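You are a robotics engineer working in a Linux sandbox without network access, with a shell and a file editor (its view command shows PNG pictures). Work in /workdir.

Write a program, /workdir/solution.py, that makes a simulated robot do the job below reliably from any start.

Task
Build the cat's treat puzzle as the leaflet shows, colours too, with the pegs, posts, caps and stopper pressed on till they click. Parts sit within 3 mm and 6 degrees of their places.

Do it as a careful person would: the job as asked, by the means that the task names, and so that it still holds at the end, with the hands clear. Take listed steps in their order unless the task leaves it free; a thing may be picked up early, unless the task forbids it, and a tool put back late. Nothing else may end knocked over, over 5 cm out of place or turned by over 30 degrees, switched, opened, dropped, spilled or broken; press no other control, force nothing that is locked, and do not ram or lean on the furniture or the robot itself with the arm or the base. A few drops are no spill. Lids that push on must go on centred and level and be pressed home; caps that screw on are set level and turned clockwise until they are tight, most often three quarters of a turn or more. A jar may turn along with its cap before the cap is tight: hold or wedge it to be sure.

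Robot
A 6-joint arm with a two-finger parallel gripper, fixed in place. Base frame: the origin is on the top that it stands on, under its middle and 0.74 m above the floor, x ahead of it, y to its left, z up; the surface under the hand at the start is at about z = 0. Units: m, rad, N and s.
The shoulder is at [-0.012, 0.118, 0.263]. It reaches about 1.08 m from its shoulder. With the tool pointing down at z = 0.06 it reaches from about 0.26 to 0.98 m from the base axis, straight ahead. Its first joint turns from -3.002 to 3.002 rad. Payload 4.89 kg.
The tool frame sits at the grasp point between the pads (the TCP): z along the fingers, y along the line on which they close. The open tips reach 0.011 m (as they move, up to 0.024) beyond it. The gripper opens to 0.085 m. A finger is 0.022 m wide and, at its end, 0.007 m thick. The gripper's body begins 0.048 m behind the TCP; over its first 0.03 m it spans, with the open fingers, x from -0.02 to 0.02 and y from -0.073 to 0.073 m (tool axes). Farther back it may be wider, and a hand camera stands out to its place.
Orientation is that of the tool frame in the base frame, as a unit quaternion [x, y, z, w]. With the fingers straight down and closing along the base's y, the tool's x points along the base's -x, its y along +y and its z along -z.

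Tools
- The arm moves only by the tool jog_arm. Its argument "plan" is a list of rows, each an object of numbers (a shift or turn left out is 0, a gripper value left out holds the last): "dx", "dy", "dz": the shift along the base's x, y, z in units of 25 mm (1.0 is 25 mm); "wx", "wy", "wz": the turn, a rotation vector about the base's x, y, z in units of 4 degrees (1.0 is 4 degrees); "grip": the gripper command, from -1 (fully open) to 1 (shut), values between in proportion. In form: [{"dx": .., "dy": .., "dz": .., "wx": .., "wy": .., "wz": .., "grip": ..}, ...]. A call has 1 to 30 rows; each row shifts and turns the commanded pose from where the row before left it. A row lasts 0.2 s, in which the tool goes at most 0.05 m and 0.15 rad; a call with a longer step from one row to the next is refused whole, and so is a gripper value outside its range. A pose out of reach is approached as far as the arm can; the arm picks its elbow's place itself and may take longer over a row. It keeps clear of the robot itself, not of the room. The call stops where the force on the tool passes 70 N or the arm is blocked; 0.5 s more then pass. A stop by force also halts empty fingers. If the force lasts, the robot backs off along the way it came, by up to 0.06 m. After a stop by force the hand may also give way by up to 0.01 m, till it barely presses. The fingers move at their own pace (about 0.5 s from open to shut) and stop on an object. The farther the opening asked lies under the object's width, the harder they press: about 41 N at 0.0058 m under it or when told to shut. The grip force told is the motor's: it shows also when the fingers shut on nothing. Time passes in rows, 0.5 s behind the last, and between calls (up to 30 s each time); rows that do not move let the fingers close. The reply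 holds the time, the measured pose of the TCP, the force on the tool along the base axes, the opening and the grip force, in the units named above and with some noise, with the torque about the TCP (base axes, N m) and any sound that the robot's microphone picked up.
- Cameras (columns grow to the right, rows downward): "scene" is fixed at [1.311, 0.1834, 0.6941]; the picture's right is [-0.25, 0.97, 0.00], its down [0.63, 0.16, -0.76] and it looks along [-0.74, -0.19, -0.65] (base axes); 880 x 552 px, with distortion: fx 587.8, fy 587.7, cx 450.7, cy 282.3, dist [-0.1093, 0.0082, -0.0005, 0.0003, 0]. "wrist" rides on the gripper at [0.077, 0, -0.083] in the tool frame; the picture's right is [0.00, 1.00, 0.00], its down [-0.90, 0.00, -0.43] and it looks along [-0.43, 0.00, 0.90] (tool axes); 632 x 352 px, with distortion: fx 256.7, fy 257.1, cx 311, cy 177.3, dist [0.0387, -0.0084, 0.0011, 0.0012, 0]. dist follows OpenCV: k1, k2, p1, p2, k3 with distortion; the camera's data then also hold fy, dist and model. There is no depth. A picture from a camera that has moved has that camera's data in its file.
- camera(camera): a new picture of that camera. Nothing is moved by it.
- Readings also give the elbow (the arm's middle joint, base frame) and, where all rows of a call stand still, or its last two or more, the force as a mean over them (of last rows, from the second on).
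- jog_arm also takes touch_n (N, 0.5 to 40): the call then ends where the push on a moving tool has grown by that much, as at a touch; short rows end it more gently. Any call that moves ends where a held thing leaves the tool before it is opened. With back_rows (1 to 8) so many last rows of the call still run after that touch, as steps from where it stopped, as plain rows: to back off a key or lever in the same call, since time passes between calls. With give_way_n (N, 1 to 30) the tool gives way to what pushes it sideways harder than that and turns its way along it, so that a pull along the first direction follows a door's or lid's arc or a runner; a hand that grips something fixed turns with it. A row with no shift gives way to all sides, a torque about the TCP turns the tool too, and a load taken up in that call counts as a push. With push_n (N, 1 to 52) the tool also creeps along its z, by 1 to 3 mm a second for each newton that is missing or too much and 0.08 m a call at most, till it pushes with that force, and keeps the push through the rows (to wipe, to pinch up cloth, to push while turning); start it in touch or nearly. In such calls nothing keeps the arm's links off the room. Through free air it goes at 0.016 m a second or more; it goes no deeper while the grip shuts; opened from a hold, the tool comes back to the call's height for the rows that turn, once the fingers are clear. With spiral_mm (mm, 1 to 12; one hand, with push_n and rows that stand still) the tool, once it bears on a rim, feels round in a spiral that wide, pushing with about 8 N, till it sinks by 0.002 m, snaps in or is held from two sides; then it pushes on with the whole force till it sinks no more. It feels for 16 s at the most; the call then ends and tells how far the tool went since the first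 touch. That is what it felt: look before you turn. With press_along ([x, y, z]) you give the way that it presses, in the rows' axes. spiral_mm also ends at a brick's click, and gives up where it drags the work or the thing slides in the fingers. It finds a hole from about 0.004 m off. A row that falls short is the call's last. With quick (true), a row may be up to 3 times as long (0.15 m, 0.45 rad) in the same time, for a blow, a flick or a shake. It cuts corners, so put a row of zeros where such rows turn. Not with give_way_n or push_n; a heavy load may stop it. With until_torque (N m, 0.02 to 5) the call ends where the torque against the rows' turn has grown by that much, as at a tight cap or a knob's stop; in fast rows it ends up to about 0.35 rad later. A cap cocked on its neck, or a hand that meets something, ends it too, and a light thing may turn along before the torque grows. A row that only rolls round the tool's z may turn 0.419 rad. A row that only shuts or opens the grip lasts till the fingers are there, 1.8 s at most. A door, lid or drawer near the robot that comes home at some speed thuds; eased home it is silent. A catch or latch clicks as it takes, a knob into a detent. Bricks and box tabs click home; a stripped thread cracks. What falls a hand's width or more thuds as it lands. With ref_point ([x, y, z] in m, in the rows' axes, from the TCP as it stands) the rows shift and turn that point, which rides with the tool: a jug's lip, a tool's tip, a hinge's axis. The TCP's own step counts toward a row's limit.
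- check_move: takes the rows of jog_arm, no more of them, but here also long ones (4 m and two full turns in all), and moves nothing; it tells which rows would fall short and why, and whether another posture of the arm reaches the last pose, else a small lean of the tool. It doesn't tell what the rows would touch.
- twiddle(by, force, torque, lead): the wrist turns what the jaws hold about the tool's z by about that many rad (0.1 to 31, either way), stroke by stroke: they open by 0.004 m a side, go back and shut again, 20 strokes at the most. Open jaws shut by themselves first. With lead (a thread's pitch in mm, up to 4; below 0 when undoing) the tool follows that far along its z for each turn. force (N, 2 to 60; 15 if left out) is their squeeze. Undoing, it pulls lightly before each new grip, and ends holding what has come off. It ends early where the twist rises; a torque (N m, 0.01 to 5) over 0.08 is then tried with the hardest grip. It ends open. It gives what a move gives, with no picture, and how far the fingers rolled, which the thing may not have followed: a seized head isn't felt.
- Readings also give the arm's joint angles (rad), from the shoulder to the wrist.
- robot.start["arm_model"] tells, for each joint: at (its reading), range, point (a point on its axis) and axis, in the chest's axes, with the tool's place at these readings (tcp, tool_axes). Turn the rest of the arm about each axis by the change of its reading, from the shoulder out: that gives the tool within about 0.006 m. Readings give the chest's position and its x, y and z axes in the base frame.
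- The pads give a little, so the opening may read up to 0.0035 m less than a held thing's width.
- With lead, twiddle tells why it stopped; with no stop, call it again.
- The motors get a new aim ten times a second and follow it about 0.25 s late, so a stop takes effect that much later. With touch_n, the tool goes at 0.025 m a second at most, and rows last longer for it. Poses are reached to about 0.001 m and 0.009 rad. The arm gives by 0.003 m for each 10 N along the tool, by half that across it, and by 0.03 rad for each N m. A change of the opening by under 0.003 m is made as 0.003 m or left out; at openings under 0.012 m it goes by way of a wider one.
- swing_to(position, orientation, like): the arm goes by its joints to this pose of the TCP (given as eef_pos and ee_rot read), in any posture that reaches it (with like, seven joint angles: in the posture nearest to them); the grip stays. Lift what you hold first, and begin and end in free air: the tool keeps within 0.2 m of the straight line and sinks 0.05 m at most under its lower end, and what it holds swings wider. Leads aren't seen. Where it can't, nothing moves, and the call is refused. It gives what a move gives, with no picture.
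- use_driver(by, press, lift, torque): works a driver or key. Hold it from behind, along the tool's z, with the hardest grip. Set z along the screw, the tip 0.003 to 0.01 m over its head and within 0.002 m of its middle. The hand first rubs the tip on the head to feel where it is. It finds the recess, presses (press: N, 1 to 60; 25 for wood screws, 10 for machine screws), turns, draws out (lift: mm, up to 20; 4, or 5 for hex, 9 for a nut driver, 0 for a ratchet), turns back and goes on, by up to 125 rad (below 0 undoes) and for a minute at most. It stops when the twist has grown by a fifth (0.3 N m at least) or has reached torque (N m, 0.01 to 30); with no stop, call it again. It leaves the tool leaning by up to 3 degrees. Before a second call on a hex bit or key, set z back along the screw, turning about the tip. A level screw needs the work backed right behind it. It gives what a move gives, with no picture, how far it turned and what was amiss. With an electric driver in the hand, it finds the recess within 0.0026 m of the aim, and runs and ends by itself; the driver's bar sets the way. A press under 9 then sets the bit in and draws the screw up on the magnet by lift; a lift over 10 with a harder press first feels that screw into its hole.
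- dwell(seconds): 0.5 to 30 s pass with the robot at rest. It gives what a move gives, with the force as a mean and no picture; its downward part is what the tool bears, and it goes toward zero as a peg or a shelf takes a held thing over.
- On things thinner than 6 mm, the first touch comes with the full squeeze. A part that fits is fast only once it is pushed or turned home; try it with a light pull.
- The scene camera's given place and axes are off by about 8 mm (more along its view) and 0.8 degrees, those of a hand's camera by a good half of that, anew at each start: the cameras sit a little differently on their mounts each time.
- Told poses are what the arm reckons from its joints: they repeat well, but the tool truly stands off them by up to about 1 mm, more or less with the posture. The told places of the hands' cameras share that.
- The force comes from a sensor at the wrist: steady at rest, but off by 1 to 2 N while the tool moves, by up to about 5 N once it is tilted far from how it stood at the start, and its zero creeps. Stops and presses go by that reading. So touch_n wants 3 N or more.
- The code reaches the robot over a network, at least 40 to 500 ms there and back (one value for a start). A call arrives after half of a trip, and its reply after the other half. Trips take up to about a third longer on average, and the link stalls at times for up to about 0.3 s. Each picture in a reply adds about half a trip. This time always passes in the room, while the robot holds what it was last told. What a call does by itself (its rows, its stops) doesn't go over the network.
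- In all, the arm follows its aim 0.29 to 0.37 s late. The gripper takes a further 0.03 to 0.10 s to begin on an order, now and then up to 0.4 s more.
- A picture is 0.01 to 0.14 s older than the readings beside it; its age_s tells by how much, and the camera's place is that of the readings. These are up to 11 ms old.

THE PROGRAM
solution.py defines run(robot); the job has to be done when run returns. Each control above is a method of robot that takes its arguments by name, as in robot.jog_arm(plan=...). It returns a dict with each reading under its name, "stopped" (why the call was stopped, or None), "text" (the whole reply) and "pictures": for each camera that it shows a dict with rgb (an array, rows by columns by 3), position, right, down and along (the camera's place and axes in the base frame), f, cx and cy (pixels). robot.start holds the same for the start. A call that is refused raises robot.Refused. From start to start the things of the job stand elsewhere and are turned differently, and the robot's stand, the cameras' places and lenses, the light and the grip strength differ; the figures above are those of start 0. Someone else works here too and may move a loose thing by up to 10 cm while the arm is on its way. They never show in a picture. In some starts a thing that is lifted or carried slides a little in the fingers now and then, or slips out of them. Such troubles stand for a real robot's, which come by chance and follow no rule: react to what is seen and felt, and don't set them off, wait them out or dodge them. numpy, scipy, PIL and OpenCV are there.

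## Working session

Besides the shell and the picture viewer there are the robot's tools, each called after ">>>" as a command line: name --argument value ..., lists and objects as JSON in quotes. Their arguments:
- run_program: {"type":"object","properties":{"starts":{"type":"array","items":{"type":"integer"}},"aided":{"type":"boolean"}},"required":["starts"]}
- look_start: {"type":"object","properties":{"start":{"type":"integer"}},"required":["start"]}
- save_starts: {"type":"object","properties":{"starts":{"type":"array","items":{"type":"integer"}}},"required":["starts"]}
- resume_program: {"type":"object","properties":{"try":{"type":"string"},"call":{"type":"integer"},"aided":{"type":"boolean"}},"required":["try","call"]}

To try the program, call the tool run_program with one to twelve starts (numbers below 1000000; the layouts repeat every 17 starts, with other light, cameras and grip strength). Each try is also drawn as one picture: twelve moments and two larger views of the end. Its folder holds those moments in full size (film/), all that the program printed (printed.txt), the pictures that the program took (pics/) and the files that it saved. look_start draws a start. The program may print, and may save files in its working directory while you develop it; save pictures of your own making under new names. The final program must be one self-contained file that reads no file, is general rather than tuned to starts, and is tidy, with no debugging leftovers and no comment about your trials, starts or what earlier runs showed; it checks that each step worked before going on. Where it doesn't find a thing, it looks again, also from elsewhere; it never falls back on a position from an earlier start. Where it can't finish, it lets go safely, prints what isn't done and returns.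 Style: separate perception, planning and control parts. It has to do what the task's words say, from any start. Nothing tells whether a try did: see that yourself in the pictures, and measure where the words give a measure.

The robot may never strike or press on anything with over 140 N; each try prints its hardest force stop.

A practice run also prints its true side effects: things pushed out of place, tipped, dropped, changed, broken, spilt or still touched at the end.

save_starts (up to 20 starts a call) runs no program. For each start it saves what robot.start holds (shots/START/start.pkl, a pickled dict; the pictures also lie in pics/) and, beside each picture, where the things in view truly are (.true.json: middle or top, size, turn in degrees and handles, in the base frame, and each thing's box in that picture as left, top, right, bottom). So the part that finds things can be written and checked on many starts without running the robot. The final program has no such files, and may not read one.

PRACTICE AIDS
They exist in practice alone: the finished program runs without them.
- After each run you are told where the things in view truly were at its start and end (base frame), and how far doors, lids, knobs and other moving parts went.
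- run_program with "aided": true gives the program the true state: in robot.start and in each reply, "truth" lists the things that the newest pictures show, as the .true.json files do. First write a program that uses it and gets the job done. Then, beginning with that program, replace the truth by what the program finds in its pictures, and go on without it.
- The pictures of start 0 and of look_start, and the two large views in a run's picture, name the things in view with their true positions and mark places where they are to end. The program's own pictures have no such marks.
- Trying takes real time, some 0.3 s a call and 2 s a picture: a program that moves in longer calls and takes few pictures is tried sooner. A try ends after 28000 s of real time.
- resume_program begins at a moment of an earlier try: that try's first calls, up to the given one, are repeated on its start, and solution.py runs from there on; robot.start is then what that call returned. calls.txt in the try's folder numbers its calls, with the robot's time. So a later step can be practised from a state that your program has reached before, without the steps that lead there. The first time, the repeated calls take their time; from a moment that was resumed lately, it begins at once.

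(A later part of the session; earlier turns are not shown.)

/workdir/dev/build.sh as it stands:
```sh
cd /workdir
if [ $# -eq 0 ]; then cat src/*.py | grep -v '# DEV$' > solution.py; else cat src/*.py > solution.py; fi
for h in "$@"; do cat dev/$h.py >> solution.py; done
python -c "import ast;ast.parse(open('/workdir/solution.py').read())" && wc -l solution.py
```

```bash
cd /workdir && sh dev/build.sh && python dev/lint.py; sed -n 1,600p solution.py
```

```text
2839 solution.py
undefined []
attrs []
unused ['run']
long []
"""Builds the cat's treat puzzle as its leaflet shows.

The file has five parts: geometry, models of the things, perception, planning and control.
Lengths are in metres unless they are multiplied by MM; poses are 4x4 matrices in the base frame.
"""
import functools
import itertools
from dataclasses import dataclass, field

import cv2
import numpy as np
from scipy import ndimage
from scipy.spatial.transform import Rotation

# ======================================================================================
# Geometry
# ======================================================================================

MM = 1e-3
DEG = np.pi / 180
X, Y, Z = np.eye(3)


def unit(v):
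    v = np.asarray(v, float)
    return v / np.maximum(np.linalg.norm(v, axis=-1, keepdims=True), 1e-12)


def rot(vector):
    """Rotation matrix of a rotation vector."""
    return cv2.Rodrigues(np.asarray(vector, float))[0]


def rotvec(matrix):
    return Rotation.from_matrix(matrix).as_rotvec()


def pose(position=(0, 0, 0), rotation=None):
    T = np.eye(4)
    T[:3, 3] = position
    if rotation is not None:
        T[:3, :3] = rotation
    return T


def flat_pose(x, y, z, yaw):
    return pose((x, y, z), rot(Z * yaw))


def inverse(T):
    return pose(-T[:3, :3].T @ T[:3, 3], T[:3, :3].T)


def apply(T, points):
    return np.asarray(points) @ T[:3, :3].T + T[:3, 3]


def to_local(T, points):
    return (np.asarray(points) - T[:3, 3]) @ T[:3, :3]


def shifted(T, shift):
    return pose(T[:3, 3] + shift, T[:3, :3])


def yaw_of(T):
    return np.arctan2(T[1, 0], T[0, 0])


def wrap(angle):
    return (angle + np.pi) % (2 * np.pi) - np.pi


def angle_between(a, b):
    return np.arccos(np.clip(unit(a) @ unit(b), -1, 1))


def swing(a, b):
    """The smallest rotation that takes direction a to direction b."""
    axis = np.cross(a, b)
    if np.linalg.norm(axis) < 1e-9:
        axis = np.cross(a, X if abs(unit(a)[0]) < 0.9 else Y)
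    return rot(unit(axis) * angle_between(a, b))


def gap(A, B):
    """Distance and angle between two poses."""
    cosine = (np.trace(A[:3, :3].T @ B[:3, :3]) - 1) / 2
    return np.linalg.norm(A[:3, 3] - B[:3, 3]), np.arccos(np.clip(cosine, -1, 1))


def square_grid(half, step):
    """Points in a square of the plane z = 0 around the origin."""
    count = int(half / step + 1e-6)
    s = np.arange(-count, count + 1) * step
    return np.c_[np.repeat(s, len(s)), np.tile(s, len(s)), np.zeros(len(s) ** 2)]


def lattice(low, high, step):
    """Points at equal steps in a box, laid out from its middle."""
    middle, counts = np.add(low, high) / 2, (np.subtract(high, low) / 2 / step + 1e-6).astype(int)
    return middle + (np.indices(2 * counts + 1).reshape(3, -1).T - counts) * step


# ======================================================================================
# Models of the things (outlines are given in mm; a part's origin is the middle of its foot)
# ======================================================================================

@dataclass
class Edges:
    """Sample points on edges, with their directions and the normals of the two faces that meet there."""
    points: np.ndarray
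    tangents: np.ndarray
    first: np.ndarray
    second: np.ndarray
    crease: np.ndarray          # how well the edge shows when both faces are in view

    def __getitem__(self, pick):
        return Edges(*(a[pick] for a in vars(self).values()))

    def moved(self, T):
        R = T[:3, :3].T
        return Edges(apply(T, self.points), self.tangents @ R, self.first @ R, self.second @ R, self.crease)

    @staticmethod
    def of(points, tangents, first, second, crease=1.0):
        shape = np.shape(points)
        return Edges(*(np.broadcast_to(a, shape) for a in (points, tangents, first, second)),
                     np.broadcast_to(crease, shape[:1]))

    @staticmethod
    def joined(pieces):
        return Edges(*(np.concatenate(a) for a in zip(*(vars(p).values() for p in pieces))))


def rectangle(width, length, centre=(0, 0), radius=0.0):
    """Counter-clockwise outline of a rectangle with rounded corners."""
    corners = []
    for k, (a, b) in enumerate(((1, 1), (-1, 1), (-1, -1), (1, -1))):
        for t in (k + (np.linspace(0, 1, 5) if radius else np.zeros(1))) * np.pi / 2:
            corners.append((a * (width / 2 - radius) + radius * np.cos(t), b * (length / 2 - radius) + radius * np.sin(t)))
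    return np.array(corners) + centre


def circle(radius, centre=(0, 0), count=24):
    t = np.arange(count) * 2 * np.pi / count
    return np.c_[np.cos(t), np.sin(t)] * radius / np.cos(np.pi / count) + centre


def sides_of(outline):
    """Directions, outward normals and lengths of a counter-clockwise outline's sides."""
    step = np.roll(outline, -1, axis=0) - outline
    along = unit(step)
    return along, np.c_[along[:, 1], -along[:, 0]], np.linalg.norm(step, axis=1)


def spread(length, spacing):
    count = max(1, round(length / spacing))
    return (np.arange(count) + 0.5) * length / count


def walk(outline, spacing):
    """Evenly spaced points along an outline, with directions and outward normals, in the plane z = 0."""
    along, out, length = sides_of(outline)
    ends = np.cumsum(length)
    s = spread(ends[-1], spacing)
    side = np.searchsorted(ends, s)
    points = outline[side] + along[side] * (s - ends[side] + length[side])[:, None]
    return [np.c_[a, np.zeros(len(s))] for a in (points, along[side], out[side])]


def outline_distance(outline, points):
    """Signed distance of 2D points from an outline (negative inside)."""
    nearest = np.full(len(points), np.inf)
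    inside = np.zeros(len(points), bool)
    for a, b in zip(outline, np.roll(outline, -1, axis=0)):
        side, offset = b - a, points - a
        share = np.clip(offset @ side / (side @ side), 0, 1)
        nearest = np.minimum(nearest, np.linalg.norm(offset - share[:, None] * side, axis=1))
        if side[1]:
            inside ^= ((offset[:, 1] >= 0) != (points[:, 1] >= b[1])) & (offset[:, 0] < offset[:, 1] * side[0] / side[1])
    return np.where(inside, -nearest, nearest)


def corners(low, high):
    return np.array(list(itertools.product(*zip(low, high))))


def box_distance(points, low, high):
    excess = np.maximum(low - points, points - high)
    return np.linalg.norm(np.maximum(excess, 0), axis=-1) + np.minimum(excess.max(axis=-1), 0)


def box_hides(points, eye, low, high):
    """Whether the box lies between each point and the eye."""
    ray = eye - points
    ray = np.where(np.abs(ray) < 1e-9, 1e-9, ray)
    a, b = (low - points) / ray, (high - points) / ray
    enter, leave = np.minimum(a, b).max(axis=-1), np.maximum(a, b).min(axis=-1)
    return (enter < leave) & (leave > 0) & (enter < 1)


ACROSS_X = pose(rotation=np.c_[Y, Z, X])
ACROSS_Y = pose(rotation=np.c_[X, Z, -Y])


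class Prism:
    """An outline drawn out along the z axis of its frame, perhaps with a pocket (a Prism) in its lower face."""

    def __init__(self, outline, low, high, frame=np.eye(4), pocket=None):
        self.outline, self.low, self.high = np.array(outline) * MM, low * MM, high * MM
        self.frame, self.pocket = frame, pocket

    def distance(self, points):
        p = to_local(self.frame, points)
        d = np.c_[outline_distance(self.outline, p[:, :2]), np.maximum(self.low - p[:, 2], p[:, 2] - self.high)]
        d = np.linalg.norm(np.maximum(d, 0), axis=1) + np.minimum(d.max(axis=1), 0)
        return np.maximum(d, -self.pocket.distance(p)) if self.pocket else d

    def edges(self, spacing):
        points, along, out = walk(self.outline, spacing)
        pieces = [Edges.of(points + Z * self.low, along, out, -Z), Edges.of(points + Z * self.high, along, out, Z)]
        if self.pocket:
            points, along, _ = walk(self.pocket.outline, spacing)
            pieces.append(Edges.of(points + Z * self.low, along, -Z, -Z, 3.0))
        normals = np.c_[sides_of(self.outline)[1], np.zeros(len(self.outline))]
        heights = self.low + spread(self.high - self.low, spacing)
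        for k, corner in enumerate(self.outline):
            if normals[k - 1] @ normals[k] < 0.8:
                pieces.append(Edges.of(np.r_[corner, 0] + np.outer(heights, Z), Z, normals[k - 1], normals[k]))
        return Edges.joined(pieces).moved(self.frame)


class Lathe:
    """A counter-clockwise (radius, height) profile turned about the z axis of its frame."""

    def __init__(self, profile, frame=np.eye(4)):
        self.profile, self.frame = np.array(profile, float) * MM, frame
        along, out, length = sides_of(self.profile)
        rows = [np.r_[self.profile[k] + s * along[k], along[k], out[k]] for k in range(len(length))
                if out[k, 0] > 0.3 for s in spread(length[k], 2.5 * MM)]
        self.flank = np.array(rows)

    def distance(self, points):
        p = to_local(self.frame, points)
        mirrored = np.where(self.profile[:, :1] > 0, self.profile, self.profile - (1, 0))
        return outline_distance(mirrored, np.c_[np.hypot(p[:, 0], p[:, 1]), p[:, 2]])

    @staticmethod
    def _turned(rz, angle):
        rz = np.broadcast_to(rz, (len(angle), 2))
        return np.c_[rz[:, 0] * np.cos(angle), rz[:, 0] * np.sin(angle), rz[:, 1]]

    def edges(self, spacing):
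        out = sides_of(self.profile)[1]
        pieces = []
        for k, corner in enumerate(self.profile):
            if corner[0] > 0:
                t = spread(2 * np.pi, spacing / corner[0])
                pieces.append(Edges.of(self._turned(corner, t), self._turned((1, 0), t + np.pi / 2),
                                       self._turned(out[k - 1], t), self._turned(out[k], t),
                                       float(out[k - 1] @ out[k] < 0.4)))
        return Edges.joined(pieces).moved(self.frame)

    def limbs(self, eye):
        """The lines along which the round flanks turn away from the eye."""
        e, f = to_local(self.frame, eye), self.flank
        cosine = (f[:, 0] - f[:, 5] * (e[2] - f[:, 1]) / f[:, 4]) / max(np.hypot(e[0], e[1]), 1e-6)
        f, opening = f[np.abs(cosine) < 1], np.arccos(cosine[np.abs(cosine) < 1])
        f, t = np.r_[f, f], np.arctan2(e[1], e[0]) + np.r_[opening, -opening]
        normal = self._turned(f[:, 4:], t)
        return Edges.of(self._turned(f[:, :2], t), self._turned(f[:, 2:4], t), normal, normal).moved(self.frame)


@dataclass(eq=False)
class Pinch:
    """A place where the pads can hold a part: a patch in the plane midway between them (mm)."""
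    line: np.ndarray            # along which the pads close
    width: float
    low: tuple                  # the patch's corners
    high: tuple
    penalty: float = 0.0


class PartShape:
    """A loose part: its solids, colour and symmetry, the ways to hold it and to put it down, and for a round one the
    tilts (degrees) in which it rests on a level face."""
    MARGIN = 8 * MM

    def __init__(self, name, size, colour, solids, pinches, put_downs, rests=None, clear=(), crease=0.5, clarity=1.0):
        self.name, self.colour, self.pinches, self.put_downs = name, colour, pinches, put_downs
        self.rests, self.is_round, self.clarity = rests, rests is not None, clarity
        self.spins = [flat_pose(0, 0, 0, turn * DEG) for turn in range(0, 360, 15 if self.is_round else 180)]
        self.high = np.array(size) * MM * (0.5, 0.5, 1)
        self.low = self.high * (-1, -1, 0)
        self.centre = (self.low + self.high) / 2
        self.radius = np.linalg.norm(self.high - self.centre)
        self.origin = self.low - self.MARGIN
        counts = np.ceil((self.high + self.MARGIN - self.origin) / MM).astype(int) + 1
        grid = np.indices(counts).reshape(3, -1).T * MM + self.origin
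        opaque = np.min([s.distance(grid) for s in solids], axis=0)
        whole = np.min([opaque] + [s.distance(grid) for s in clear], axis=0)
        self.field = whole.reshape(counts).astype(np.float32)
        self.opaque = (opaque < -0.75 * MM).reshape(counts)
        self.lathes = [s for s in (*solids, *clear) if isinstance(s, Lathe)]
        edges = Edges.joined([s.edges(2.5 * MM) for s in (*solids, *clear)])
        self.edges = edges[self.distance(edges.points + unit(edges.first + edges.second) * MM) > 0.3 * MM]
        self.edges.crease = self.edges.crease * crease
        self.core = self._scattered(grid[opaque < -1.2 * MM], 24)
        self.surface = grid[np.abs(whole) < 0.55 * MM]
        self.skin = np.r_[self._scattered(self.surface, 120), self.edges.points[::2]]

    @staticmethod
    def _scattered(points, count):
        chosen, nearest = [], np.linalg.norm(points - points.mean(axis=0), axis=1)
        for _ in range(count):
            chosen.append(points[nearest.argmax()])
            nearest = np.minimum(nearest, np.linalg.norm(points - chosen[-1], axis=1))
        return np.array(chosen)

    def distance(self, points):
        near = np.clip(points, self.origin, self.high + self.MARGIN)
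        inner = ndimage.map_coordinates(self.field, ((near - self.origin) / MM).T, order=1, mode="nearest")
        return inner + np.linalg.norm(points - near, axis=1) * 0.8

    def hides(self, points, eye):
        hidden = box_hides(points, eye, self.low, self.high)
        start = points[hidden]
        ray = unit(eye - start)
        first = np.maximum(((self.centre - start) * ray).sum(axis=1) - self.radius, MM)
        steps = first[:, None] + np.arange(0, 2 * self.radius, 1.3 * MM)
        cell = ((start - self.origin)[:, None] + steps[..., None] * ray[:, None]) / MM + 0.5
        cell = np.clip(cell.astype(int), 0, np.array(self.opaque.shape) - 1)
        hidden[hidden] = self.opaque[cell[..., 0], cell[..., 1], cell[..., 2]].any(axis=1)
        return hidden

    def visible_edges(self, eye):
        """Points, directions and weights of the edges that an eye (in the part's frame) sees."""
        edges = Edges.joined([self.edges] + [lathe.limbs(eye) for lathe in self.lathes])
        sight = unit(eye - edges.points)
        a, b = (edges.first * sight).sum(axis=1), (edges.second * sight).sum(axis=1)
        weight = np.where(np.minimum(a, b) < 0.01, 1.0, edges.crease)
        keep = np.flatnonzero((np.maximum(a, b) > -0.01) & (weight > 0)
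                              & (np.abs((edges.tangents * sight).sum(axis=1)) < 0.97))
        keep = keep[~self.hides(edges.points[keep], eye)]
        return edges.points[keep], edges.tangents[keep], weight[keep]

    def lowest(self, rotation):
        """Height of the lowest point over the origin when the part is turned so."""
        return (self.skin @ rotation[2]).min()

    def nearest_rest(self, up):
        """Of the part's own directions that point up when it rests on a level face, the one nearest to a given one."""
        if self.is_round:
            ups = [unit(up * (1, 1, 0) + 1e-9 * X) * np.sin(tilt * DEG) + Z * np.cos(tilt * DEG) for tilt in self.rests]
        else:
            ups = [X, Y, Z, -X, -Y, -Z]
        return max(ups, key=up.dot)


class SlabShape:
    """A plate whose top face bears lines: the board, a tray or the leaflet."""
    is_round, clarity = False, 1.0

    def __init__(self, name, size, colour, outlines, spacing, frame=np.eye(4), plain_sides=False):
        self.name, self.colour, self.frame, self.plain_sides = name, colour, frame, plain_sides
        self.high = np.array(size) * MM * (0.5, 0.5, 1)
        self.low = self.high * (-1, -1, 0)
        self.centre = apply(frame, (self.low + self.high) / 2)
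        self.radius = np.linalg.norm(self.high - self.low) / 2
        lines = [walk(o * MM, min(spacing * MM, sides_of(o * MM)[2].sum() / 16)) for o in outlines]
        self.points = apply(frame, np.concatenate([line[0] for line in lines]) + Z * self.high[2])
        self.tangents = np.concatenate([line[1] for line in lines]) @ frame[:3, :3].T
        inner = itertools.product(np.linspace(-0.9, 0.9, 7), np.linspace(-0.9, 0.9, 5), [1])
        self.core = apply(frame, np.array(list(inner)) * self.high)
        self.surface = apply(frame, square_grid(1, 0.02) * self.high + Z * self.high[2])
        self.outline = np.c_[outlines[0] * MM, np.full(len(outlines[0]), self.high[2])]

    def distance(self, points):
        return box_distance(to_local(self.frame, points), self.low, self.high)

    def hides(self, points, eye):
        return box_hides(to_local(self.frame, points), to_local(self.frame, eye), self.low + MM, self.high - MM)

    def visible_edges(self, eye):
        count = len(self.points) if to_local(self.frame, eye)[2] > 0.03 else 0
        points, tangents, weight = self.points[:count], self.tangents[:count], np.ones(count)
        if self.plain_sides:
            facing = ((eye - points) * np.cross(tangents, Z)).sum(axis=1) > 0
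            return (np.r_[points, points[facing] * (1, 1, 0)], np.r_[tangents, tangents[facing]],
                    np.r_[np.where(facing, 0.5, 1.0), 0.5 * weight[facing]])
        return points, tangents, weight


def tilted(axis, *degrees, extra=0.0):
    """Ways to put a part down, tilted about an axis of its own, with costs that favour those nearer upright."""
    return [(rot(sign * axis * tilt * DEG), extra + (tilt / 45) ** 2)
            for tilt in degrees for sign in ((1, -1) if tilt else (1,))]


def peg_shape(name, colour, height, lying_tilt):
    profile = [(0, 0), (3.4, 0), (4.8, 1.5), (4.8, 12), (9, 12), (9, 24), (7.05, height - 3), (6.2, height - 0.9),
               (4.4, height), (0, height)]
    pinches = [Pinch(Y, 18, (0, 0, 13), (0, 0, height - 4))]
    for skew, way in itertools.product(np.array([0, 11, -11, 21, -21]) * DEG, (1, -1)):
        radii, heights = np.array(profile).T * [[abs(np.sin(skew))], [np.cos(skew)]]
        aside = max(3, height / 2 * abs(np.sin(skew)) - 3)
        pinches.append(Pinch(way * rot(X * skew) @ Z, round((heights + radii).max() - (heights - radii).min(), 1),
                             (-3, -aside, height / 2), (3, aside, height / 2), 1 + 8 * abs(skew)))
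    return PartShape(name, (18, 18, height), colour, [Lathe(profile)], pinches, tilted(Y, 90), (0, lying_tilt))


def cover_shape(colour):
    profile = [(0, 0), (17.2, 0), (17.2, 7), (22, 7), (22, 11.2), (21.2, 12), (7, 12), (7, 24.8), (5.8, 26), (0, 26)]
    pinches = [Pinch(Y, 14, (0, 0, 13), (0, 0, 25)), Pinch(Y, 44, (0, 0, 7), (0, 0, 12), 2.5)]
    return PartShape(colour + " cover", (44, 44, 26), colour, [Lathe(profile)], pinches,
                     tilted(Y, 0, 25, 50, 135, 180), (0, 180))


def post_shape():
    outline = [(-10, 0), (10, 0), (10, 14), (15, 14), (15, 90), (4.5, 90), (4.5, 72), (-4.5, 72), (-4.5, 90), (-15, 90),
               (-15, 14), (-10, 14)]
    pinches = [Pinch(X, 12, (0, -15, 45), (0, 15, 74)), Pinch(Y, 30, (-6, 0, 45), (6, 0, 85), 1.0)]
    return PartShape("post", (12, 30, 90), None, [Prism(outline, -6, 6, ACROSS_X)], pinches,
                     tilted(Y, 0, 90) + tilted(X, 90), crease=0.7)


def tube_shape():
    axle = [(0, 15), (6, 15), (6, 28), (3.5, 28), (3.5, 41), (0, 41)]
    solids = [Lathe([(0, 0), (16, 0), (16, 8), (0, 8)]), Lathe([(13, 40), (16.2, 40), (16.2, 52), (13, 52)])]
    solids += [Lathe(axle, flat_pose(0, 0, 46 * MM, turn) @ ACROSS_X) for turn in (0, np.pi)]
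    wall = Lathe([(13, 8), (16, 8), (16, 64), (13, 64)])
    pinches = [Pinch(Y, 32.4, (0, 0, 38), (0, 0, 63)), Pinch(X, 32.4, (0, 0, 2), (0, 0, 34), 2.0),
               Pinch(X, 32.4, (0, 0, 54), (0, 0, 63), 2.0)]
    put_downs = tilted(X, 0, 90) + tilted(X, 15, extra=1) + tilted(Y, 15, extra=1)
    return PartShape("tube", (82, 33, 64), "white", solids, pinches, put_downs, clear=[wall], crease=0.7, clarity=0.8)


def cap_shape():
    outline = [(9.25, 17.25), (8.25, 18.25), (-8.25, 18.25), (-9.25, 17.25)]
    block = Prism(outline + [(-x, -y) for x, y in outline], 0, 12.6, pocket=Prism(rectangle(12.6, 30.6), -9, 10))
    pinches = [Pinch(Y, 37, (-9.5, 0, 0), (9.5, 0, 13)), Pinch(X, 19, (0, -18.5, 0), (0, 18.5, 13), 1.5)]
    put_downs = tilted(Y, 0, 25, 90, 180) + tilted(X, 25) + tilted(X, 90, extra=5)
    return PartShape("cap", (19, 37, 13.4), "black", [block], pinches, put_downs, crease=0.3)


def fence_shape():
    crest = [(x, 36 + 4 * np.cos(x * 3 * np.pi / 64)) for x in np.linspace(64, -64, 25)]
    outline = [(-64, 12), (-50, 12), (-50, 0), (50, 0), (50, 12), (64, 12)] + crest
    pinches = [Pinch(Y, 12, (-30, 0, 13), (30, 0, 36))]
    pinches += [Pinch(way * Z, 40, (x - 5, -6, 20), (x + 5, 6, 20), 1.5) for x in (-42.7, 0, 42.7) for way in (1, -1)]
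    return PartShape("fence", (128, 12, 40), "green", [Prism(outline, -6, 6, ACROSS_Y)], pinches,
                     tilted(Y, 0, 90) + tilted(X, 90, extra=10))


POST, TUBE, CAP, FENCE = post_shape(), tube_shape(), cap_shape(), fence_shape()
STOPPER = PartShape("stopper", (32, 32, 17), "purple",
                    [Lathe([(0, 0), (12.6, 0), (12.6, 7), (16, 7), (16, 15.8), (14.8, 17), (0, 17)])],
                    [Pinch(Y, 32, (0, 0, 7), (0, 0, 16))], tilted(Y, 0, 25, 45, 64, 90, 180), (0, 64, 90, 180))
CUP = PartShape("cup", (42, 42, 34), None, [Lathe([(0, 0), (20.7, 0), (21, 34), (18.3, 34), (18.3, 3), (0, 3)])],
                [Pinch(Y, 42, (0, 0, 3), (0, 0, 34))], tilted(Y, 0, 25, 90, 180), (0, 90, 180), crease=0.8, clarity=0.9)
COVERS = {colour: cover_shape(colour) for colour in ("red", "yellow", "blue")}
PEGS = {"orange": peg_shape("tall peg", "orange", 60, 93.4), "teal": peg_shape("short peg", "teal", 40, 90)}
KIT = {POST: 2, TUBE: 1, CAP: 2, STOPPER: 1, CUP: 3, FENCE: 2, **dict.fromkeys(COVERS.values(), 1),
       **dict.fromkeys(PEGS.values(), 3)}

# Places on the board, mm from its middle.
WELLS = [(-128, 62), (-62, 62), (4, 62)]
MORTISES, SPINNER = [(70, 56), (140, 56)], (105, 56)
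SLOTS = [(78, -26), (78, -78)]
PEG_HOLES = [(x, y) for y in (-22, -76) for x in (-138, -92, -46)]
BOARD = SlabShape("board", (340, 220, 22), "wood",
                  [rectangle(340, 220, radius=14)] + [circle(21.5, c) for c in WELLS]
                  + [rectangle(12.6, 20.6, c) for c in MORTISES] + [rectangle(101, 12.9, c) for c in SLOTS]
                  + [circle(5.2, c, 16) for c in PEG_HOLES], 8)
TRAY = SlabShape("tray", (210, 280, 18), "wood", [rectangle(210, 280, radius=10)], 8, plain_sides=True)

# The leaflet's origin is the middle of its lower edge; PLAN is its picture of the board from above.
PLAN_CENTRE, PLAN_SCALE = np.array([124.5, -106]), 0.312
PLAN_OUTLINE = rectangle(340 * PLAN_SCALE, 220 * PLAN_SCALE, radius=4)
PLAN = SlabShape("plan", (340 * PLAN_SCALE, 220 * PLAN_SCALE, 0), None, [PLAN_OUTLINE], 3)
LEAFLET = SlabShape("leaflet", (424, 300, 3), "paper",
                    [rectangle(424, 300), PLAN_OUTLINE + PLAN_CENTRE, rectangle(408, 88, (0, -13)),
                     rectangle(204, 176, (0, 31))], 12, pose(rotation=rot(X * 60 * DEG)) @ pose((0, 0.15, -3 * MM)))


@dataclass(eq=False)
class Place:
    """Where a part belongs on the board."""
    shape: PartShape
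    spot: tuple                 # its foot when it is home, mm
    depth: float                # how far it goes in, mm
    clicks: bool = False
    bases: tuple = ()           # the places of the parts that it sits on
    catch: float = 3.6          # once it is this near to home (mm) it is in its hole, though it may not have clicked
    lean: float = 62            # how far the hand may lean as it sets the part in, degrees

    @property
    def pose(self):
        return pose(np.array(self.spot) * MM)

    def __str__(self):
        return f"the {self.shape.name} at ({self.spot[0]}, {self.spot[1]}) mm on the board"


def leaflet_steps(cover_colours, peg_colours):
    """The places in the order of the leaflet's steps; within a step the order is free."""
    posts = [Place(POST, (*xy, 8), 14, True) for xy in MORTISES]
    tube = Place(TUBE, (*SPINNER, 37.3), 21, False, tuple(posts))
    caps = [Place(CAP, (*post.spot[:2], 90), 8, True, (post, tube), lean=23) for post in posts]
    cups = [Place(CUP, (*xy, 10), 12, lean=42) for xy in WELLS]
    return [posts, [tube], caps, [Place(STOPPER, (*SPINNER, 94.3), 7, True, (tube,), lean=32)], cups,
            [Place(COVERS[colour], (*cup.spot[:2], 37), 7, False, (cup,)) for colour, cup in zip(cover_colours, cups)],
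            [Place(FENCE, (*xy, 10), 12) for xy in SLOTS],
            [Place(PEGS[colour], (*xy, 10), 12, True, catch=8) for colour, xy in zip(peg_colours, PEG_HOLES)]]


@dataclass(eq=False)
class Thing:
    shape: object
    pose: np.ndarray
    score: float = 0.0          # the share of it that pictures confirmed
    evidence: float = 0.0       # how much of the pictures it explained
    seen: float = 0.0           # how many of its edge points they could show

    @property
    def centre(self):
        return apply(self.pose, self.shape.centre)

    @property
    def tilt(self):
        return angle_between(self.pose[:3, 2], Z)

    def distance(self, points):
        return self.shape.distance(to_local(self.pose, points))

    def hides(self, points, eye):
        return self.shape.hides(to_local(self.pose, points), to_local(self.pose, eye))

    def bears(self, other):
        return self.distance(other.centre[None] * (1, 1, 0))[0] < MM


def tip_reach(opening):
    """How far the fingertips reach beyond the TCP at an opening; the fingers swing on links."""
    link = 57.15 * MM
    return 24 * MM - link + np.sqrt(link ** 2 - (opening / 2 - 6 * MM) ** 2)


@functools.lru_cache(maxsize=None)
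def hand_boxes(opening):
    """The hand as boxes (low corner, high corner) in the tool frame; the first two are the pads."""
    w, tip = opening / MM / 2, tip_reach(opening) / MM
    finger = [((-11, w, tip - 37.5), (11, w + 7, tip)),
              ((-8, w + 7, tip - 12), (8, w + 11.5, tip - 2)),
              ((-9, w + 7, tip - 40), (9, w + 14, tip - 12)),
              ((-18, w, tip - 54), (18, w + 33, tip - 38)),
              ((-19.5, w / 2, -66), (19.5, w + 33, tip - 52)),
              ((-19.5, 0, -98), (19.5, 73, -58))]
    boxes = []
    for low, high in finger:
        boxes += [(low, high), ((low[0], -high[1], low[2]), (high[0], -low[1], high[2]))]
    boxes += [((-18, -25, -100), (18, 25, -48)), ((-36, -36, -150), (36, 36, -98)),
              ((-56, -17, -118), (-30, 17, -81)), ((61, -15, -118), (98, 15, -80)), ((36, -6, -126), (62, 6, -104))]
    return np.array(boxes) * MM


def pad_edges(opening):
    """Points, directions and weights of the edges of the open pads that the wrist camera sees against the table."""
    w, tip = opening / MM / 2 + 0.2, tip_reach(opening) / MM
    lines = [([(-11, w, tip - back) for back in range(3, 30, 3)], Z), ([(x, w, tip) for x in range(-8, 9, 2)], X),
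             ([(9.7, w + out, tip - 0.9) for out in np.arange(1.5, 6, 0.75)], Y)]
    points = np.array([np.multiply(p, (1, side, 1)) for line, _ in lines for p in line for side in (1, -1)]) * MM
    return points, np.array([along for line, along in lines for _ in line * 2]), np.full(len(points), 2.0)


# The robot's stand: its plate, its pole and the arm's foot, as boxes.
STAND = np.array([((-0.14, -0.235, 0), (0.15, 0.145, 0.105)), ((-0.125, -0.205, 0), (-0.055, -0.135, 1.0)),
                  ((-0.005, -0.065, 0), (0.125, 0.065, 0.33))])
POLE, POLE_RADIUS = np.array([-0.09, -0.17]), 0.026

# ======================================================================================
# Perception: pictures, and fitting models to them
# ======================================================================================

EDGE_BINS = 12
UNSEEN = 0.3                    # the evidence granted to a model point that a picture cannot show


def ramp(value, zero, one):
    return np.clip((value - zero) / (one - zero), 0, 1)


def sample(image, uv, interpolation=cv2.INTER_LINEAR, outside=0):
    """Image values at pixel positions given as a (rows, columns, 2) array."""
    return cv2.remap(image, np.asarray(uv, np.float32), None, interpolation, borderValue=outside)


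class Camera:
    """What is known of one camera beyond its told data: how it truly sits, and its colour cast."""
```

```bash
cd /workdir && sed -n 600,1010p solution.py
```

```text
    """What is known of one camera beyond its told data: how it truly sits, and its colour cast."""

    def __init__(self):
        self.mount = np.eye(4)
        self.gains = np.ones(3, np.float32)
        self.calibrated = False


class View:
    """An undistorted picture with the pose of its camera, and for the wrist camera that of the hand."""

    def __init__(self, picture, camera, tool=None, opening=None):
        self.camera, self.tool, self.opening = camera, tool, opening
        self.K = np.array([[picture["f"], 0, picture["cx"]], [0, picture.get("fy", picture["f"]), picture["cy"]], [0, 0, 1]])
        rgb = np.ascontiguousarray(picture["rgb"][..., :3])
        self.height, self.width = rgb.shape[:2]
        lens = np.asarray(picture.get("dist", np.zeros(5)), float)
        u, v = cv2.initUndistortRectifyMap(self.K, lens, None, self.K, (self.width, self.height), cv2.CV_32FC1)
        self.rgb = cv2.remap(rgb, u, v, cv2.INTER_CUBIC, borderMode=cv2.BORDER_REPLICATE)
        self.framed = ((u > 2) & (v > 2) & (u < self.width - 3) & (v < self.height - 3)).astype(np.uint8)
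        axes = np.c_[picture["right"], picture["down"], picture["along"]]
        self.told = pose(picture["position"], Rotation.from_matrix(axes).as_matrix())
        self.explained = np.zeros((2, self.height, self.width), np.uint8)
        self.cache = {}

    def cached(self, key, make, variant=None):
        """What make gives; of several variants only the latest is kept, to save memory."""
        if key not in self.cache or self.cache[key][0] != variant:
            self.cache[key] = variant, make()
        return self.cache[key][1]

    @property
    def pose(self):
        return self.told @ self.camera.mount

    @property
    def eye(self):
        return self.pose[:3, 3]

    def project(self, points):
        h = to_local(self.pose, points) @ self.K.T
        return h[..., :2] / np.maximum(h[..., 2:], 1e-3)

    def shows(self, points):
        """Whether points fall in the picture and beside the hand."""
        return sample(self.open_area, self.project(points)[None], cv2.INTER_NEAREST)[0] > 0

    @property
    def open_area(self):
        def make():
            mask = self.framed.copy()
            if self.tool is not None:
                margin = (0.7 if self.camera.calibrated else 9) * MM
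                for low, high in hand_boxes(self.opening)[:13]:
                    points = np.maximum(corners(low - margin, high + margin), (-1, -1, -0.08))
                    hull = cv2.convexHull(np.clip(self.project(apply(self.tool, points)), -4e3, 4e3).astype(np.int32))
                    cv2.fillConvexPoly(mask, hull, 0)
            return mask
        return self.cached("open", make)

    def unhidden(self, points, others):
        """Whether points are seen past the hand and past other things."""
        seen = sample(self.framed, self.project(points)[None], cv2.INTER_NEAREST)[0] > 0
        if self.tool is not None and self.camera.calibrated:
            boxes = hand_boxes(self.opening)[:13, :, None]
            margin = np.array([1.0, -0.3, 1.0]) * MM
            seen &= ~box_hides(to_local(self.tool, points), to_local(self.tool, self.eye),
                               boxes[:, 0] - margin, boxes[:, 1] + margin).any(axis=0)
        else:
            seen &= self.shows(points)
        eye = self.eye
        for other in others:
            ray, towards = unit(points[seen] - eye), other.centre - eye
            if (np.linalg.norm(np.cross(ray, towards), axis=1) < other.shape.radius).any():
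                seen[seen] = ~other.hides(points[seen], eye)
        return seen

    @property
    def lab(self):
        """The picture in a colour space in which changes of hue count more than shading."""
        def make():
            smooth = cv2.GaussianBlur(self.rgb.astype(np.float32) / 255, (0, 0), 0.6)
            return cv2.cvtColor(smooth, cv2.COLOR_RGB2Lab) * np.float32([1, 1.3, 1.3])
        return self.cached("lab", make)

    @property
    def hsv(self):
        """Hue, saturation and brightness relative to the whole picture, without the camera's cast."""
        def make():
            smooth = cv2.GaussianBlur(self.rgb.astype(np.float32) / 255, (0, 0), 0.8) * self.camera.gains
            hsv = cv2.cvtColor(smooth, cv2.COLOR_RGB2HSV)
            hsv[..., 2] /= np.median(hsv[..., 2][self.open_area > 0]) + 0.02
            return hsv.astype(np.float16)
        return self.cached("hsv", make).astype(np.float32)

    def colour(self, name):
        """How much each pixel looks like a named colour, from 0 to 1."""
        return self.cached("colour", lambda: colour_likeness(name, self.hsv).astype(np.float32), name)

    def hue(self, name):
        """How near each pixel's hue is to a named colour's, however pale or dark it is printed."""
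        return ramp(np.abs((self.hsv[..., 0] - np.mean(COLOURS[name][0]) + 180) % 360 - 180), 50, 10)

    def disregard(self, bodies, lines):
        """Takes what known things cover (sets of points) and the lines that they draw (poses of slabs) out of searches."""
        self.explained = np.zeros((2, self.height, self.width), np.uint8)
        for points in bodies:
            points = points[to_local(self.pose, points)[:, 2] > 0.02]
            if len(points) > 2:
                pixels = np.clip(self.project(points), -4e3, 4e3).astype(np.int32)
                cv2.fillConvexPoly(self.explained[0], cv2.convexHull(pixels), 1)
        self.explained[0] = cv2.dilate(self.explained[0], np.ones((5, 5), np.uint8))
        for slab in lines:
            points, tangents, _ = slab.shape.visible_edges(to_local(slab.pose, self.eye))
            ends = apply(slab.pose, points[:, None] + tangents[:, None] * [[-4 * MM], [4 * MM]])
            ends = ends[to_local(self.pose, ends)[..., 2].min(axis=1) > 0.02]
            cv2.polylines(self.explained[1], list(np.round(self.project(ends)).astype(np.int32)), False, 1, 3)
        for key in ("tint", "maps", "activity"):
            self.cache.pop(key, None)

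    @property
    def searched(self):
        return (self.open_area > 0) & (self.explained[0] == 0)

    def tint(self, name):
        """The likeness to a colour, neutral where something else is in the way."""
        return self.cached("tint", lambda: np.where(self.searched, self.colour(name), np.float32(UNSEEN)), name)

    def _edges(self):
        """The direction of the colour gradient, and the pixels on faint and on strong edges that are not explained."""
        def make():
            lab = cv2.GaussianBlur(self.lab, (0, 0), 0.7)
            gx, gy = (cv2.Sobel(lab, cv2.CV_32F, a, 1 - a) / 8 for a in (1, 0))
            xx, yy, xy = (gx * gx).sum(axis=2), (gy * gy).sum(axis=2), (gx * gy).sum(axis=2)
            angle = 0.5 * np.arctan2(2 * xy, xx - yy)
            strength = np.sqrt(xx + yy) / (lab[..., 0] + 20) * 1e4
            dx, dy = ((strength * f(angle)).astype(np.int16) for f in (np.cos, np.sin))
            return angle.astype(np.float16), [cv2.Canny(dx, dy, t * 0.6, t, L2gradient=True) > 0 for t in (170, 450)]
        angle, levels = self.cached("edges", make)
        return angle.astype(np.float32), [level & self.searched & (self.explained[1] == 0) for level in levels]

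    def edge_maps(self, blur):
        """For each edge direction, how near each pixel is to such an edge; the maps are stacked downward."""
        def make():
            (angle, levels), maps = self._edges(), []
            falling = (np.exp(-(np.arange(256) / 8 / blur) ** 2 / 2) * 127).astype(np.uint8)
            for k in range(EDGE_BINS):
                alike = np.cos(2 * (angle - k * np.pi / EDGE_BINS)) > np.cos(2 * 15 * DEG)
                near = [cv2.distanceTransform((~(level & alike)).astype(np.uint8), cv2.DIST_L2, 3) for level in levels]
                evidence = sum(cv2.LUT(cv2.convertScaleAbs(d, alpha=8), falling) for d in near)
                maps.append(np.where(self.searched, evidence, np.uint8(UNSEEN * 255)))
            return np.vstack(maps)
        return self.cached("maps", make, blur)

    @property
    def activity(self):
        """Whether edges of differing directions that nothing explains are near each pixel."""
        def make():
            angle, levels = self._edges()
            total, a, b = (cv2.blur((levels[0] * f).astype(np.float32), (41, 41))
                           for f in (1, np.cos(2 * angle), np.sin(2 * angle)))
            return np.where(self.searched, ramp((total - np.hypot(a, b)) * 41 ** 2, 5, 25), UNSEEN).astype(np.float32)
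        return self.cached("activity", make)


# name: (hue range in degrees, saturation range, range of brightness relative to the picture)
COLOURS = {
    "red": ((348, 372), (0.3, 1), (0.4, 9)),
    "orange": ((17, 32), (0.66, 1), (0.7, 9)),
    "yellow": ((45, 60), (0.33, 1), (0.7, 9)),
    "green": ((85, 126), (0.26, 1), (0.3, 9)),
    "teal": ((168, 196), (0.36, 1), (0.25, 9)),
    "blue": ((208, 232), (0.28, 1), (0.3, 9)),
    "purple": ((255, 320), (0.18, 1), (0.3, 9)),
    "wood": ((10, 48), (0.12, 0.85), (0.3, 9)),
    "paper": (None, (0, 0.25), (0.9, 9)),
    "white": (None, (0, 0.22), (0.8, 9)),
    "black": (None, (0, 0.2), (0, 1.1)),
}


def colour_likeness(name, hsv):
    hues, saturations, values = COLOURS[name]
    likeness = np.ones(hsv.shape[:-1], np.float32)
    if hues:
        likeness *= ramp(np.abs((hsv[..., 0] - np.mean(hues) + 180) % 360 - 180) - np.ptp(hues) / 2, 4, 0)
    if name == "black":                 # unlike the green table in shade
        likeness *= ramp(hsv[..., 1] * ramp(np.abs(hsv[..., 0] - 140), 55, 35), 0.09, 0.05)
    for channel, (low, high), soft in ((1, saturations, 0.08), (2, values, 0.15)):
        likeness *= ramp(hsv[..., channel], low - soft, low) * ramp(hsv[..., channel], high + soft, high)
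    return likeness


def projected(view, T, points, tangents):
    """Edge points of a model: in the base frame, in the picture, and their normals there."""
    points = apply(T, points)
    uv = view.project(points)
    along = unit(view.project(points + tangents @ T[:3, :3].T * 1e-4) - uv)
    return points, uv, np.c_[along[:, 1], -along[:, 0]]


@functools.lru_cache(maxsize=None)
def sketch(shape, direction):
    """Up to 64 of a model's edge points as they show from a direction (a tuple of whole numbers)."""
    points, tangents, weight = shape.visible_edges(shape.centre + max(0.25, 3 * shape.radius) * unit(direction))
    keep = np.unique(np.linspace(0, len(points) - 1, min(64, len(points))).astype(int))
    return points[keep], tangents[keep], (weight[keep] / weight[keep].sum()).astype(np.float32)


def sweep(shape, poses, shifts, views, blur):
    """Scores every pose at every shift (in the base frame) by the edges and the colour that the views show."""
    total = np.zeros((len(poses), len(shifts)), np.float32)
    for view in views:
        maps, eye, onto = view.edge_maps(blur), view.eye, view.K @ view.pose[:3, :3].T
        moves = (shifts @ onto.T).astype(np.float32).T.copy()

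        def pixels(points):
            h = ((points - eye) @ onto.T).astype(np.float32)
            nearness = 1 / np.maximum(h[:, 2:] + moves[2], np.float32(1e-3))
            return (h[:, :1] + moves[0]) * nearness, (h[:, 1:2] + moves[1]) * nearness

        for row, T in zip(total, poses):
            points, tangents, weight = sketch(shape, tuple(np.round(7 * unit(to_local(T, eye) - shape.centre)).astype(int)))
            if len(points) < 5:
                row += UNSEEN
                continue
            points, _, normal = projected(view, T, points, tangents)
            bins = np.round(np.arctan2(normal[:, 1], normal[:, 0]) / np.pi * EDGE_BINS) % EDGE_BINS
            u, v = pixels(points)
            v = np.clip(v, 0, view.height - 1) + (bins[:, None] * view.height).astype(np.float32)
            score = weight @ cv2.remap(maps, u, v, cv2.INTER_NEAREST, borderValue=UNSEEN * 255) / 255
            if shape.colour:
                u, v = pixels(apply(T, shape.core))
                tint = cv2.remap(view.tint(shape.colour), u, v, cv2.INTER_NEAREST, borderValue=UNSEEN)
                score = 0.6 * score + 0.4 * tint.mean(axis=0)
            row += score
    return total / len(views)


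@dataclass
class Matches:
    """Model edge points in one view, each with the nearest edge that the picture has along its normal."""
    view: View
    points: np.ndarray          # in the model's frame
    normal: np.ndarray
    target: np.ndarray
    weight: np.ndarray
    strength: np.ndarray        # 0 where no edge was found, 1 for a clear one

    def residuals(self, T):
        """Distances in pixels, and their gradients with respect to the points' places in the base frame."""
        camera, K = self.view.pose, self.view.K
        world = apply(T, self.points)
        local = to_local(camera, world)
        scaled = self.normal * (K[0, 0], K[1, 1]) / local[:, 2:]
        gradient = np.c_[scaled, -(scaled * local[:, :2]).sum(axis=1) / local[:, 2]] @ camera[:3, :3].T
        return ((self.view.project(world) - self.target) * self.normal).sum(axis=1), gradient, world

    def agreement(self, T):
        return self.strength * np.exp(-self.residuals(T)[0] ** 2 / (2 * 0.8 ** 2))


def match_edges(view, shape, T, reach, others):
    points, tangents, weight = shape.visible_edges(to_local(T, view.eye))
    seen = view.unhidden(apply(T, points), others) if len(points) else np.zeros(0, bool)
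    return match_points(view, T, points[seen], tangents[seen], weight[seen], reach) if seen.sum() > 3 else None


def match_points(view, T, points, tangents, weight, reach):
    _, uv, normal = projected(view, T, points, tangents)
    steps = np.arange(-reach - 1, reach + 1.01, 0.5)
    line = uv[:, None] + steps[:, None] * normal[:, None]
    beside = np.c_[-normal[:, 1], normal[:, 0]][:, None] * 0.8
    profile = (sample(view.lab, line + beside, cv2.INTER_CUBIC) + sample(view.lab, line - beside, cv2.INTER_CUBIC)) / 2
    change = np.linalg.norm(profile[:, 2:] - profile[:, :-2], axis=2)
    steps, middle = steps[2:-2], change[:, 1:-1]
    contrast = middle / (profile[:, 2:-2, 0] + 20) * ((middle >= change[:, :-2]) & (middle >= change[:, 2:]))
    best = (np.sqrt(np.minimum(contrast, 0.2)) * np.exp(-(steps / reach) ** 2 / 2)).argmax(axis=1)
    rows = np.arange(len(best))
    a, b, c = (change[rows, best + k] for k in range(3))
    offset = steps[best] + 0.25 * np.clip((a - c) / np.minimum(a - 2 * b + c, -1e-6), -2, 2)
    return Matches(view, points, normal, uv + offset[:, None] * normal, weight, ramp(contrast[rows, best], 0.015, 0.06))


def nudged(T, step, pivot):
    """The pose shifted by step[:3] and turned by step[3:] about a point of its own."""
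    R = rot(step[3:]) @ T[:3, :3]
    return pose(apply(T, pivot) + step[:3] - R @ pivot, R)


def stiffness(shift, turn, axes=np.eye(3)):
    """Prior information on a pose from the spreads (mm, degrees) of its shifts and turns along given axes."""
    information = np.zeros((6, 6))
    information[:3, :3] = axes @ np.diag(1 / (np.array(shift, float) * MM) ** 2) @ axes.T
    information[3:, 3:] = axes @ np.diag(1 / (np.array(turn, float) * DEG) ** 2) @ axes.T
    return information


LOOSE = stiffness((10, 10, 10), (20, 20, 20))
LEVEL = stiffness((20, 20, 0.3), (0.1, 0.1, 20))


def fit(shape, start, views, prior=LOOSE, others=(), reaches=(4, 3, 2, 1.5), shaded=False):
    """Pulls a model onto the edges in the views; gives a Thing scored by how much of it they confirm."""
    T = start
    for reach in reaches:
        found = [m for m in (match_edges(view, shape, T, reach, others) for view in views) if m]
        for _ in range(3):
            offset = np.r_[apply(T, shape.centre) - apply(start, shape.centre), rotvec(T[:3, :3] @ start[:3, :3].T)]
            normal_matrix, pull = prior.copy(), prior @ offset
            for m in found:
                residual, gradient, world = m.residuals(T)
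                J = np.c_[gradient, np.cross(world - apply(T, shape.centre), gradient)]
                weight = m.weight * m.strength / (1 + (residual / (0.3 * reach)) ** 2)
                normal_matrix += J.T @ (J * weight[:, None])
                pull += J.T @ (weight * residual)
            T = nudged(T, -np.linalg.solve(normal_matrix, pull), shape.centre)
    return judged(shape, T, views, others, shaded)


def judged(shape, T, views, others=(), shaded=False):
    """A Thing scored by the share of its edges, and unless the hand shades it of its colour, that the views bear out."""
    edge_sum, edge_weight, tints, colour = 0.0, 12.0, [], None if shaded else shape.colour
    for view in views:
        m = match_edges(view, shape, T, 2, others)
        if m:
            edge_sum += m.weight @ m.agreement(T)
            edge_weight += m.weight.sum()
        if m and colour:
            core = apply(T, shape.core)
            seen = view.unhidden(core, [o for o in others if isinstance(o.shape, PartShape)]) & view.shows(core)
            tints += list(sample(view.colour(colour), view.project(core)[None])[0][seen])
    tint = ramp(np.sum(tints) / (len(tints) + 2), 0, 0.6) if colour else 1.0
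    score = edge_sum / edge_weight * (0.3 + 0.7 * tint) / shape.clarity
    return Thing(shape, T, float(score), float((score - 0.3) * edge_weight), float(edge_weight))


def outline_share(thing, view, others):
    """The share of a thing's outline that a view bears out, with edges that fall on each other counted only once."""
    m = match_edges(view, thing.shape, thing.pose, 2, others)
    if not m:
        return 0.0
    pixels = view.project(apply(thing.pose, m.points))
    weight = m.weight / (np.linalg.norm(pixels[:, None] - pixels, axis=2) < 2).sum(axis=1)
    return weight @ m.agreement(thing.pose) / (weight.sum() + 4)


def calibrate(camera, views, board, board_prior=stiffness((30, 30, 1), (0.2, 0.2, 20)),
              mount_prior=stiffness((6, 6, 6), (1, 1, 1))):
    """Finds how the wrist camera truly sits, together with the board's pose, from views of the board and at last also
    from the pads that show in them."""
    T = board
    prior = np.zeros((12, 12))
    prior[:6, :6], prior[6:, 6:] = board_prior, mount_prior
    for reach in (6, 4, 3, 4, 3, 2, 1.5, 1.5) if camera.calibrated else (12, 10, 8, 6, 4, 3, 2, 1.5, 1.5):
        found = [(m, False) for m in (match_edges(view, BOARD, T, reach, ()) for view in views) if m]
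        if camera.calibrated and reach < 5:
            found += [(match_points(view, view.tool, *pad_edges(view.opening), reach), True) for view in views]
        for _ in range(3):
            offset = np.r_[T[:3, 3] - board[:3, 3], rotvec(T[:3, :3] @ board[:3, :3].T),
                           camera.mount[:3, 3], rotvec(camera.mount[:3, :3])]
            normal_matrix, pull = prior.copy(), prior @ offset
            for m, on_hand in found:
                residual, gradient, world = m.residuals(m.view.tool if on_hand else T)
                inner, local = gradient @ m.view.pose[:3, :3], to_local(m.view.pose, world)
                outer = np.c_[gradient, np.cross(world - T[:3, 3], gradient)] * (not on_hand)
                J = np.c_[outer, -inner, -np.cross(local, inner)]
                weight = m.weight * m.strength / (1 + (residual / (0.3 * reach)) ** 2)
                normal_matrix += J.T @ (J * weight[:, None])
                pull += J.T @ (weight * residual)
            step = -np.linalg.solve(normal_matrix, pull)
            T = nudged(T, step[:6], np.zeros(3))
            camera.mount = camera.mount @ pose(step[6:9], rot(step[9:]))
    camera.calibrated = True
    for view in views:
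        view.cache.clear()
    return judged(BOARD, T, views)


def peaks(scores, poses, shifts, count, apart):
    """The best poses of a sweep that differ from each other by a distance or by a large turn."""
    chosen = []
    for flat in np.argsort(-scores, axis=None)[:60 * count]:
        i, j = np.unravel_index(flat, scores.shape)
        T = shifted(poses[i], shifts[j])
        if all(gap(T, other)[0] > apart or gap(T, other)[1] > 25 * DEG for _, other in chosen):
            chosen.append((scores[i, j], T))
            if len(chosen) == count:
                break
    return chosen


def find_slab(shape, views, centre, half, yaws=np.arange(0, 360, 4) * DEG, others=(), count=10):
    """Searches a square of the table for the board, a tray or the leaflet; gives the fits, best first."""
    poses = [flat_pose(centre[0], centre[1], 0, yaw) for yaw in yaws]
    shifts = square_grid(half, 0.009)
    for other in others:
        apart = np.linalg.norm(shifts[:, :2] + centre[:2] - other.centre[:2], axis=1)
        shifts = shifts[apart > (0.11 if shape is LEAFLET else 0.19)]
    prior = LEVEL if views[0].camera.calibrated else stiffness((30, 30, 6), (0.7, 0.7, 20))
    fits = []
    for _, rough in peaks(sweep(shape, poses, shifts, views, 5.0), poses, shifts, count, 0.03):
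        turned, near = [rough @ flat_pose(0, 0, 0, turn * DEG) for turn in range(-5, 6)], square_grid(0.024, 0.003)
        _, T = peaks(sweep(shape, turned, near, views, 2.0), turned, near, 1, 0)[0]
        fits.append(fit(shape, T, views, prior, others, (5, 4, 3, 2, 2)))
    return sorted(fits, key=lambda thing: -thing.score)


# ======================================================================================
# Perception: the leaflet, and finding the parts
# ======================================================================================
```

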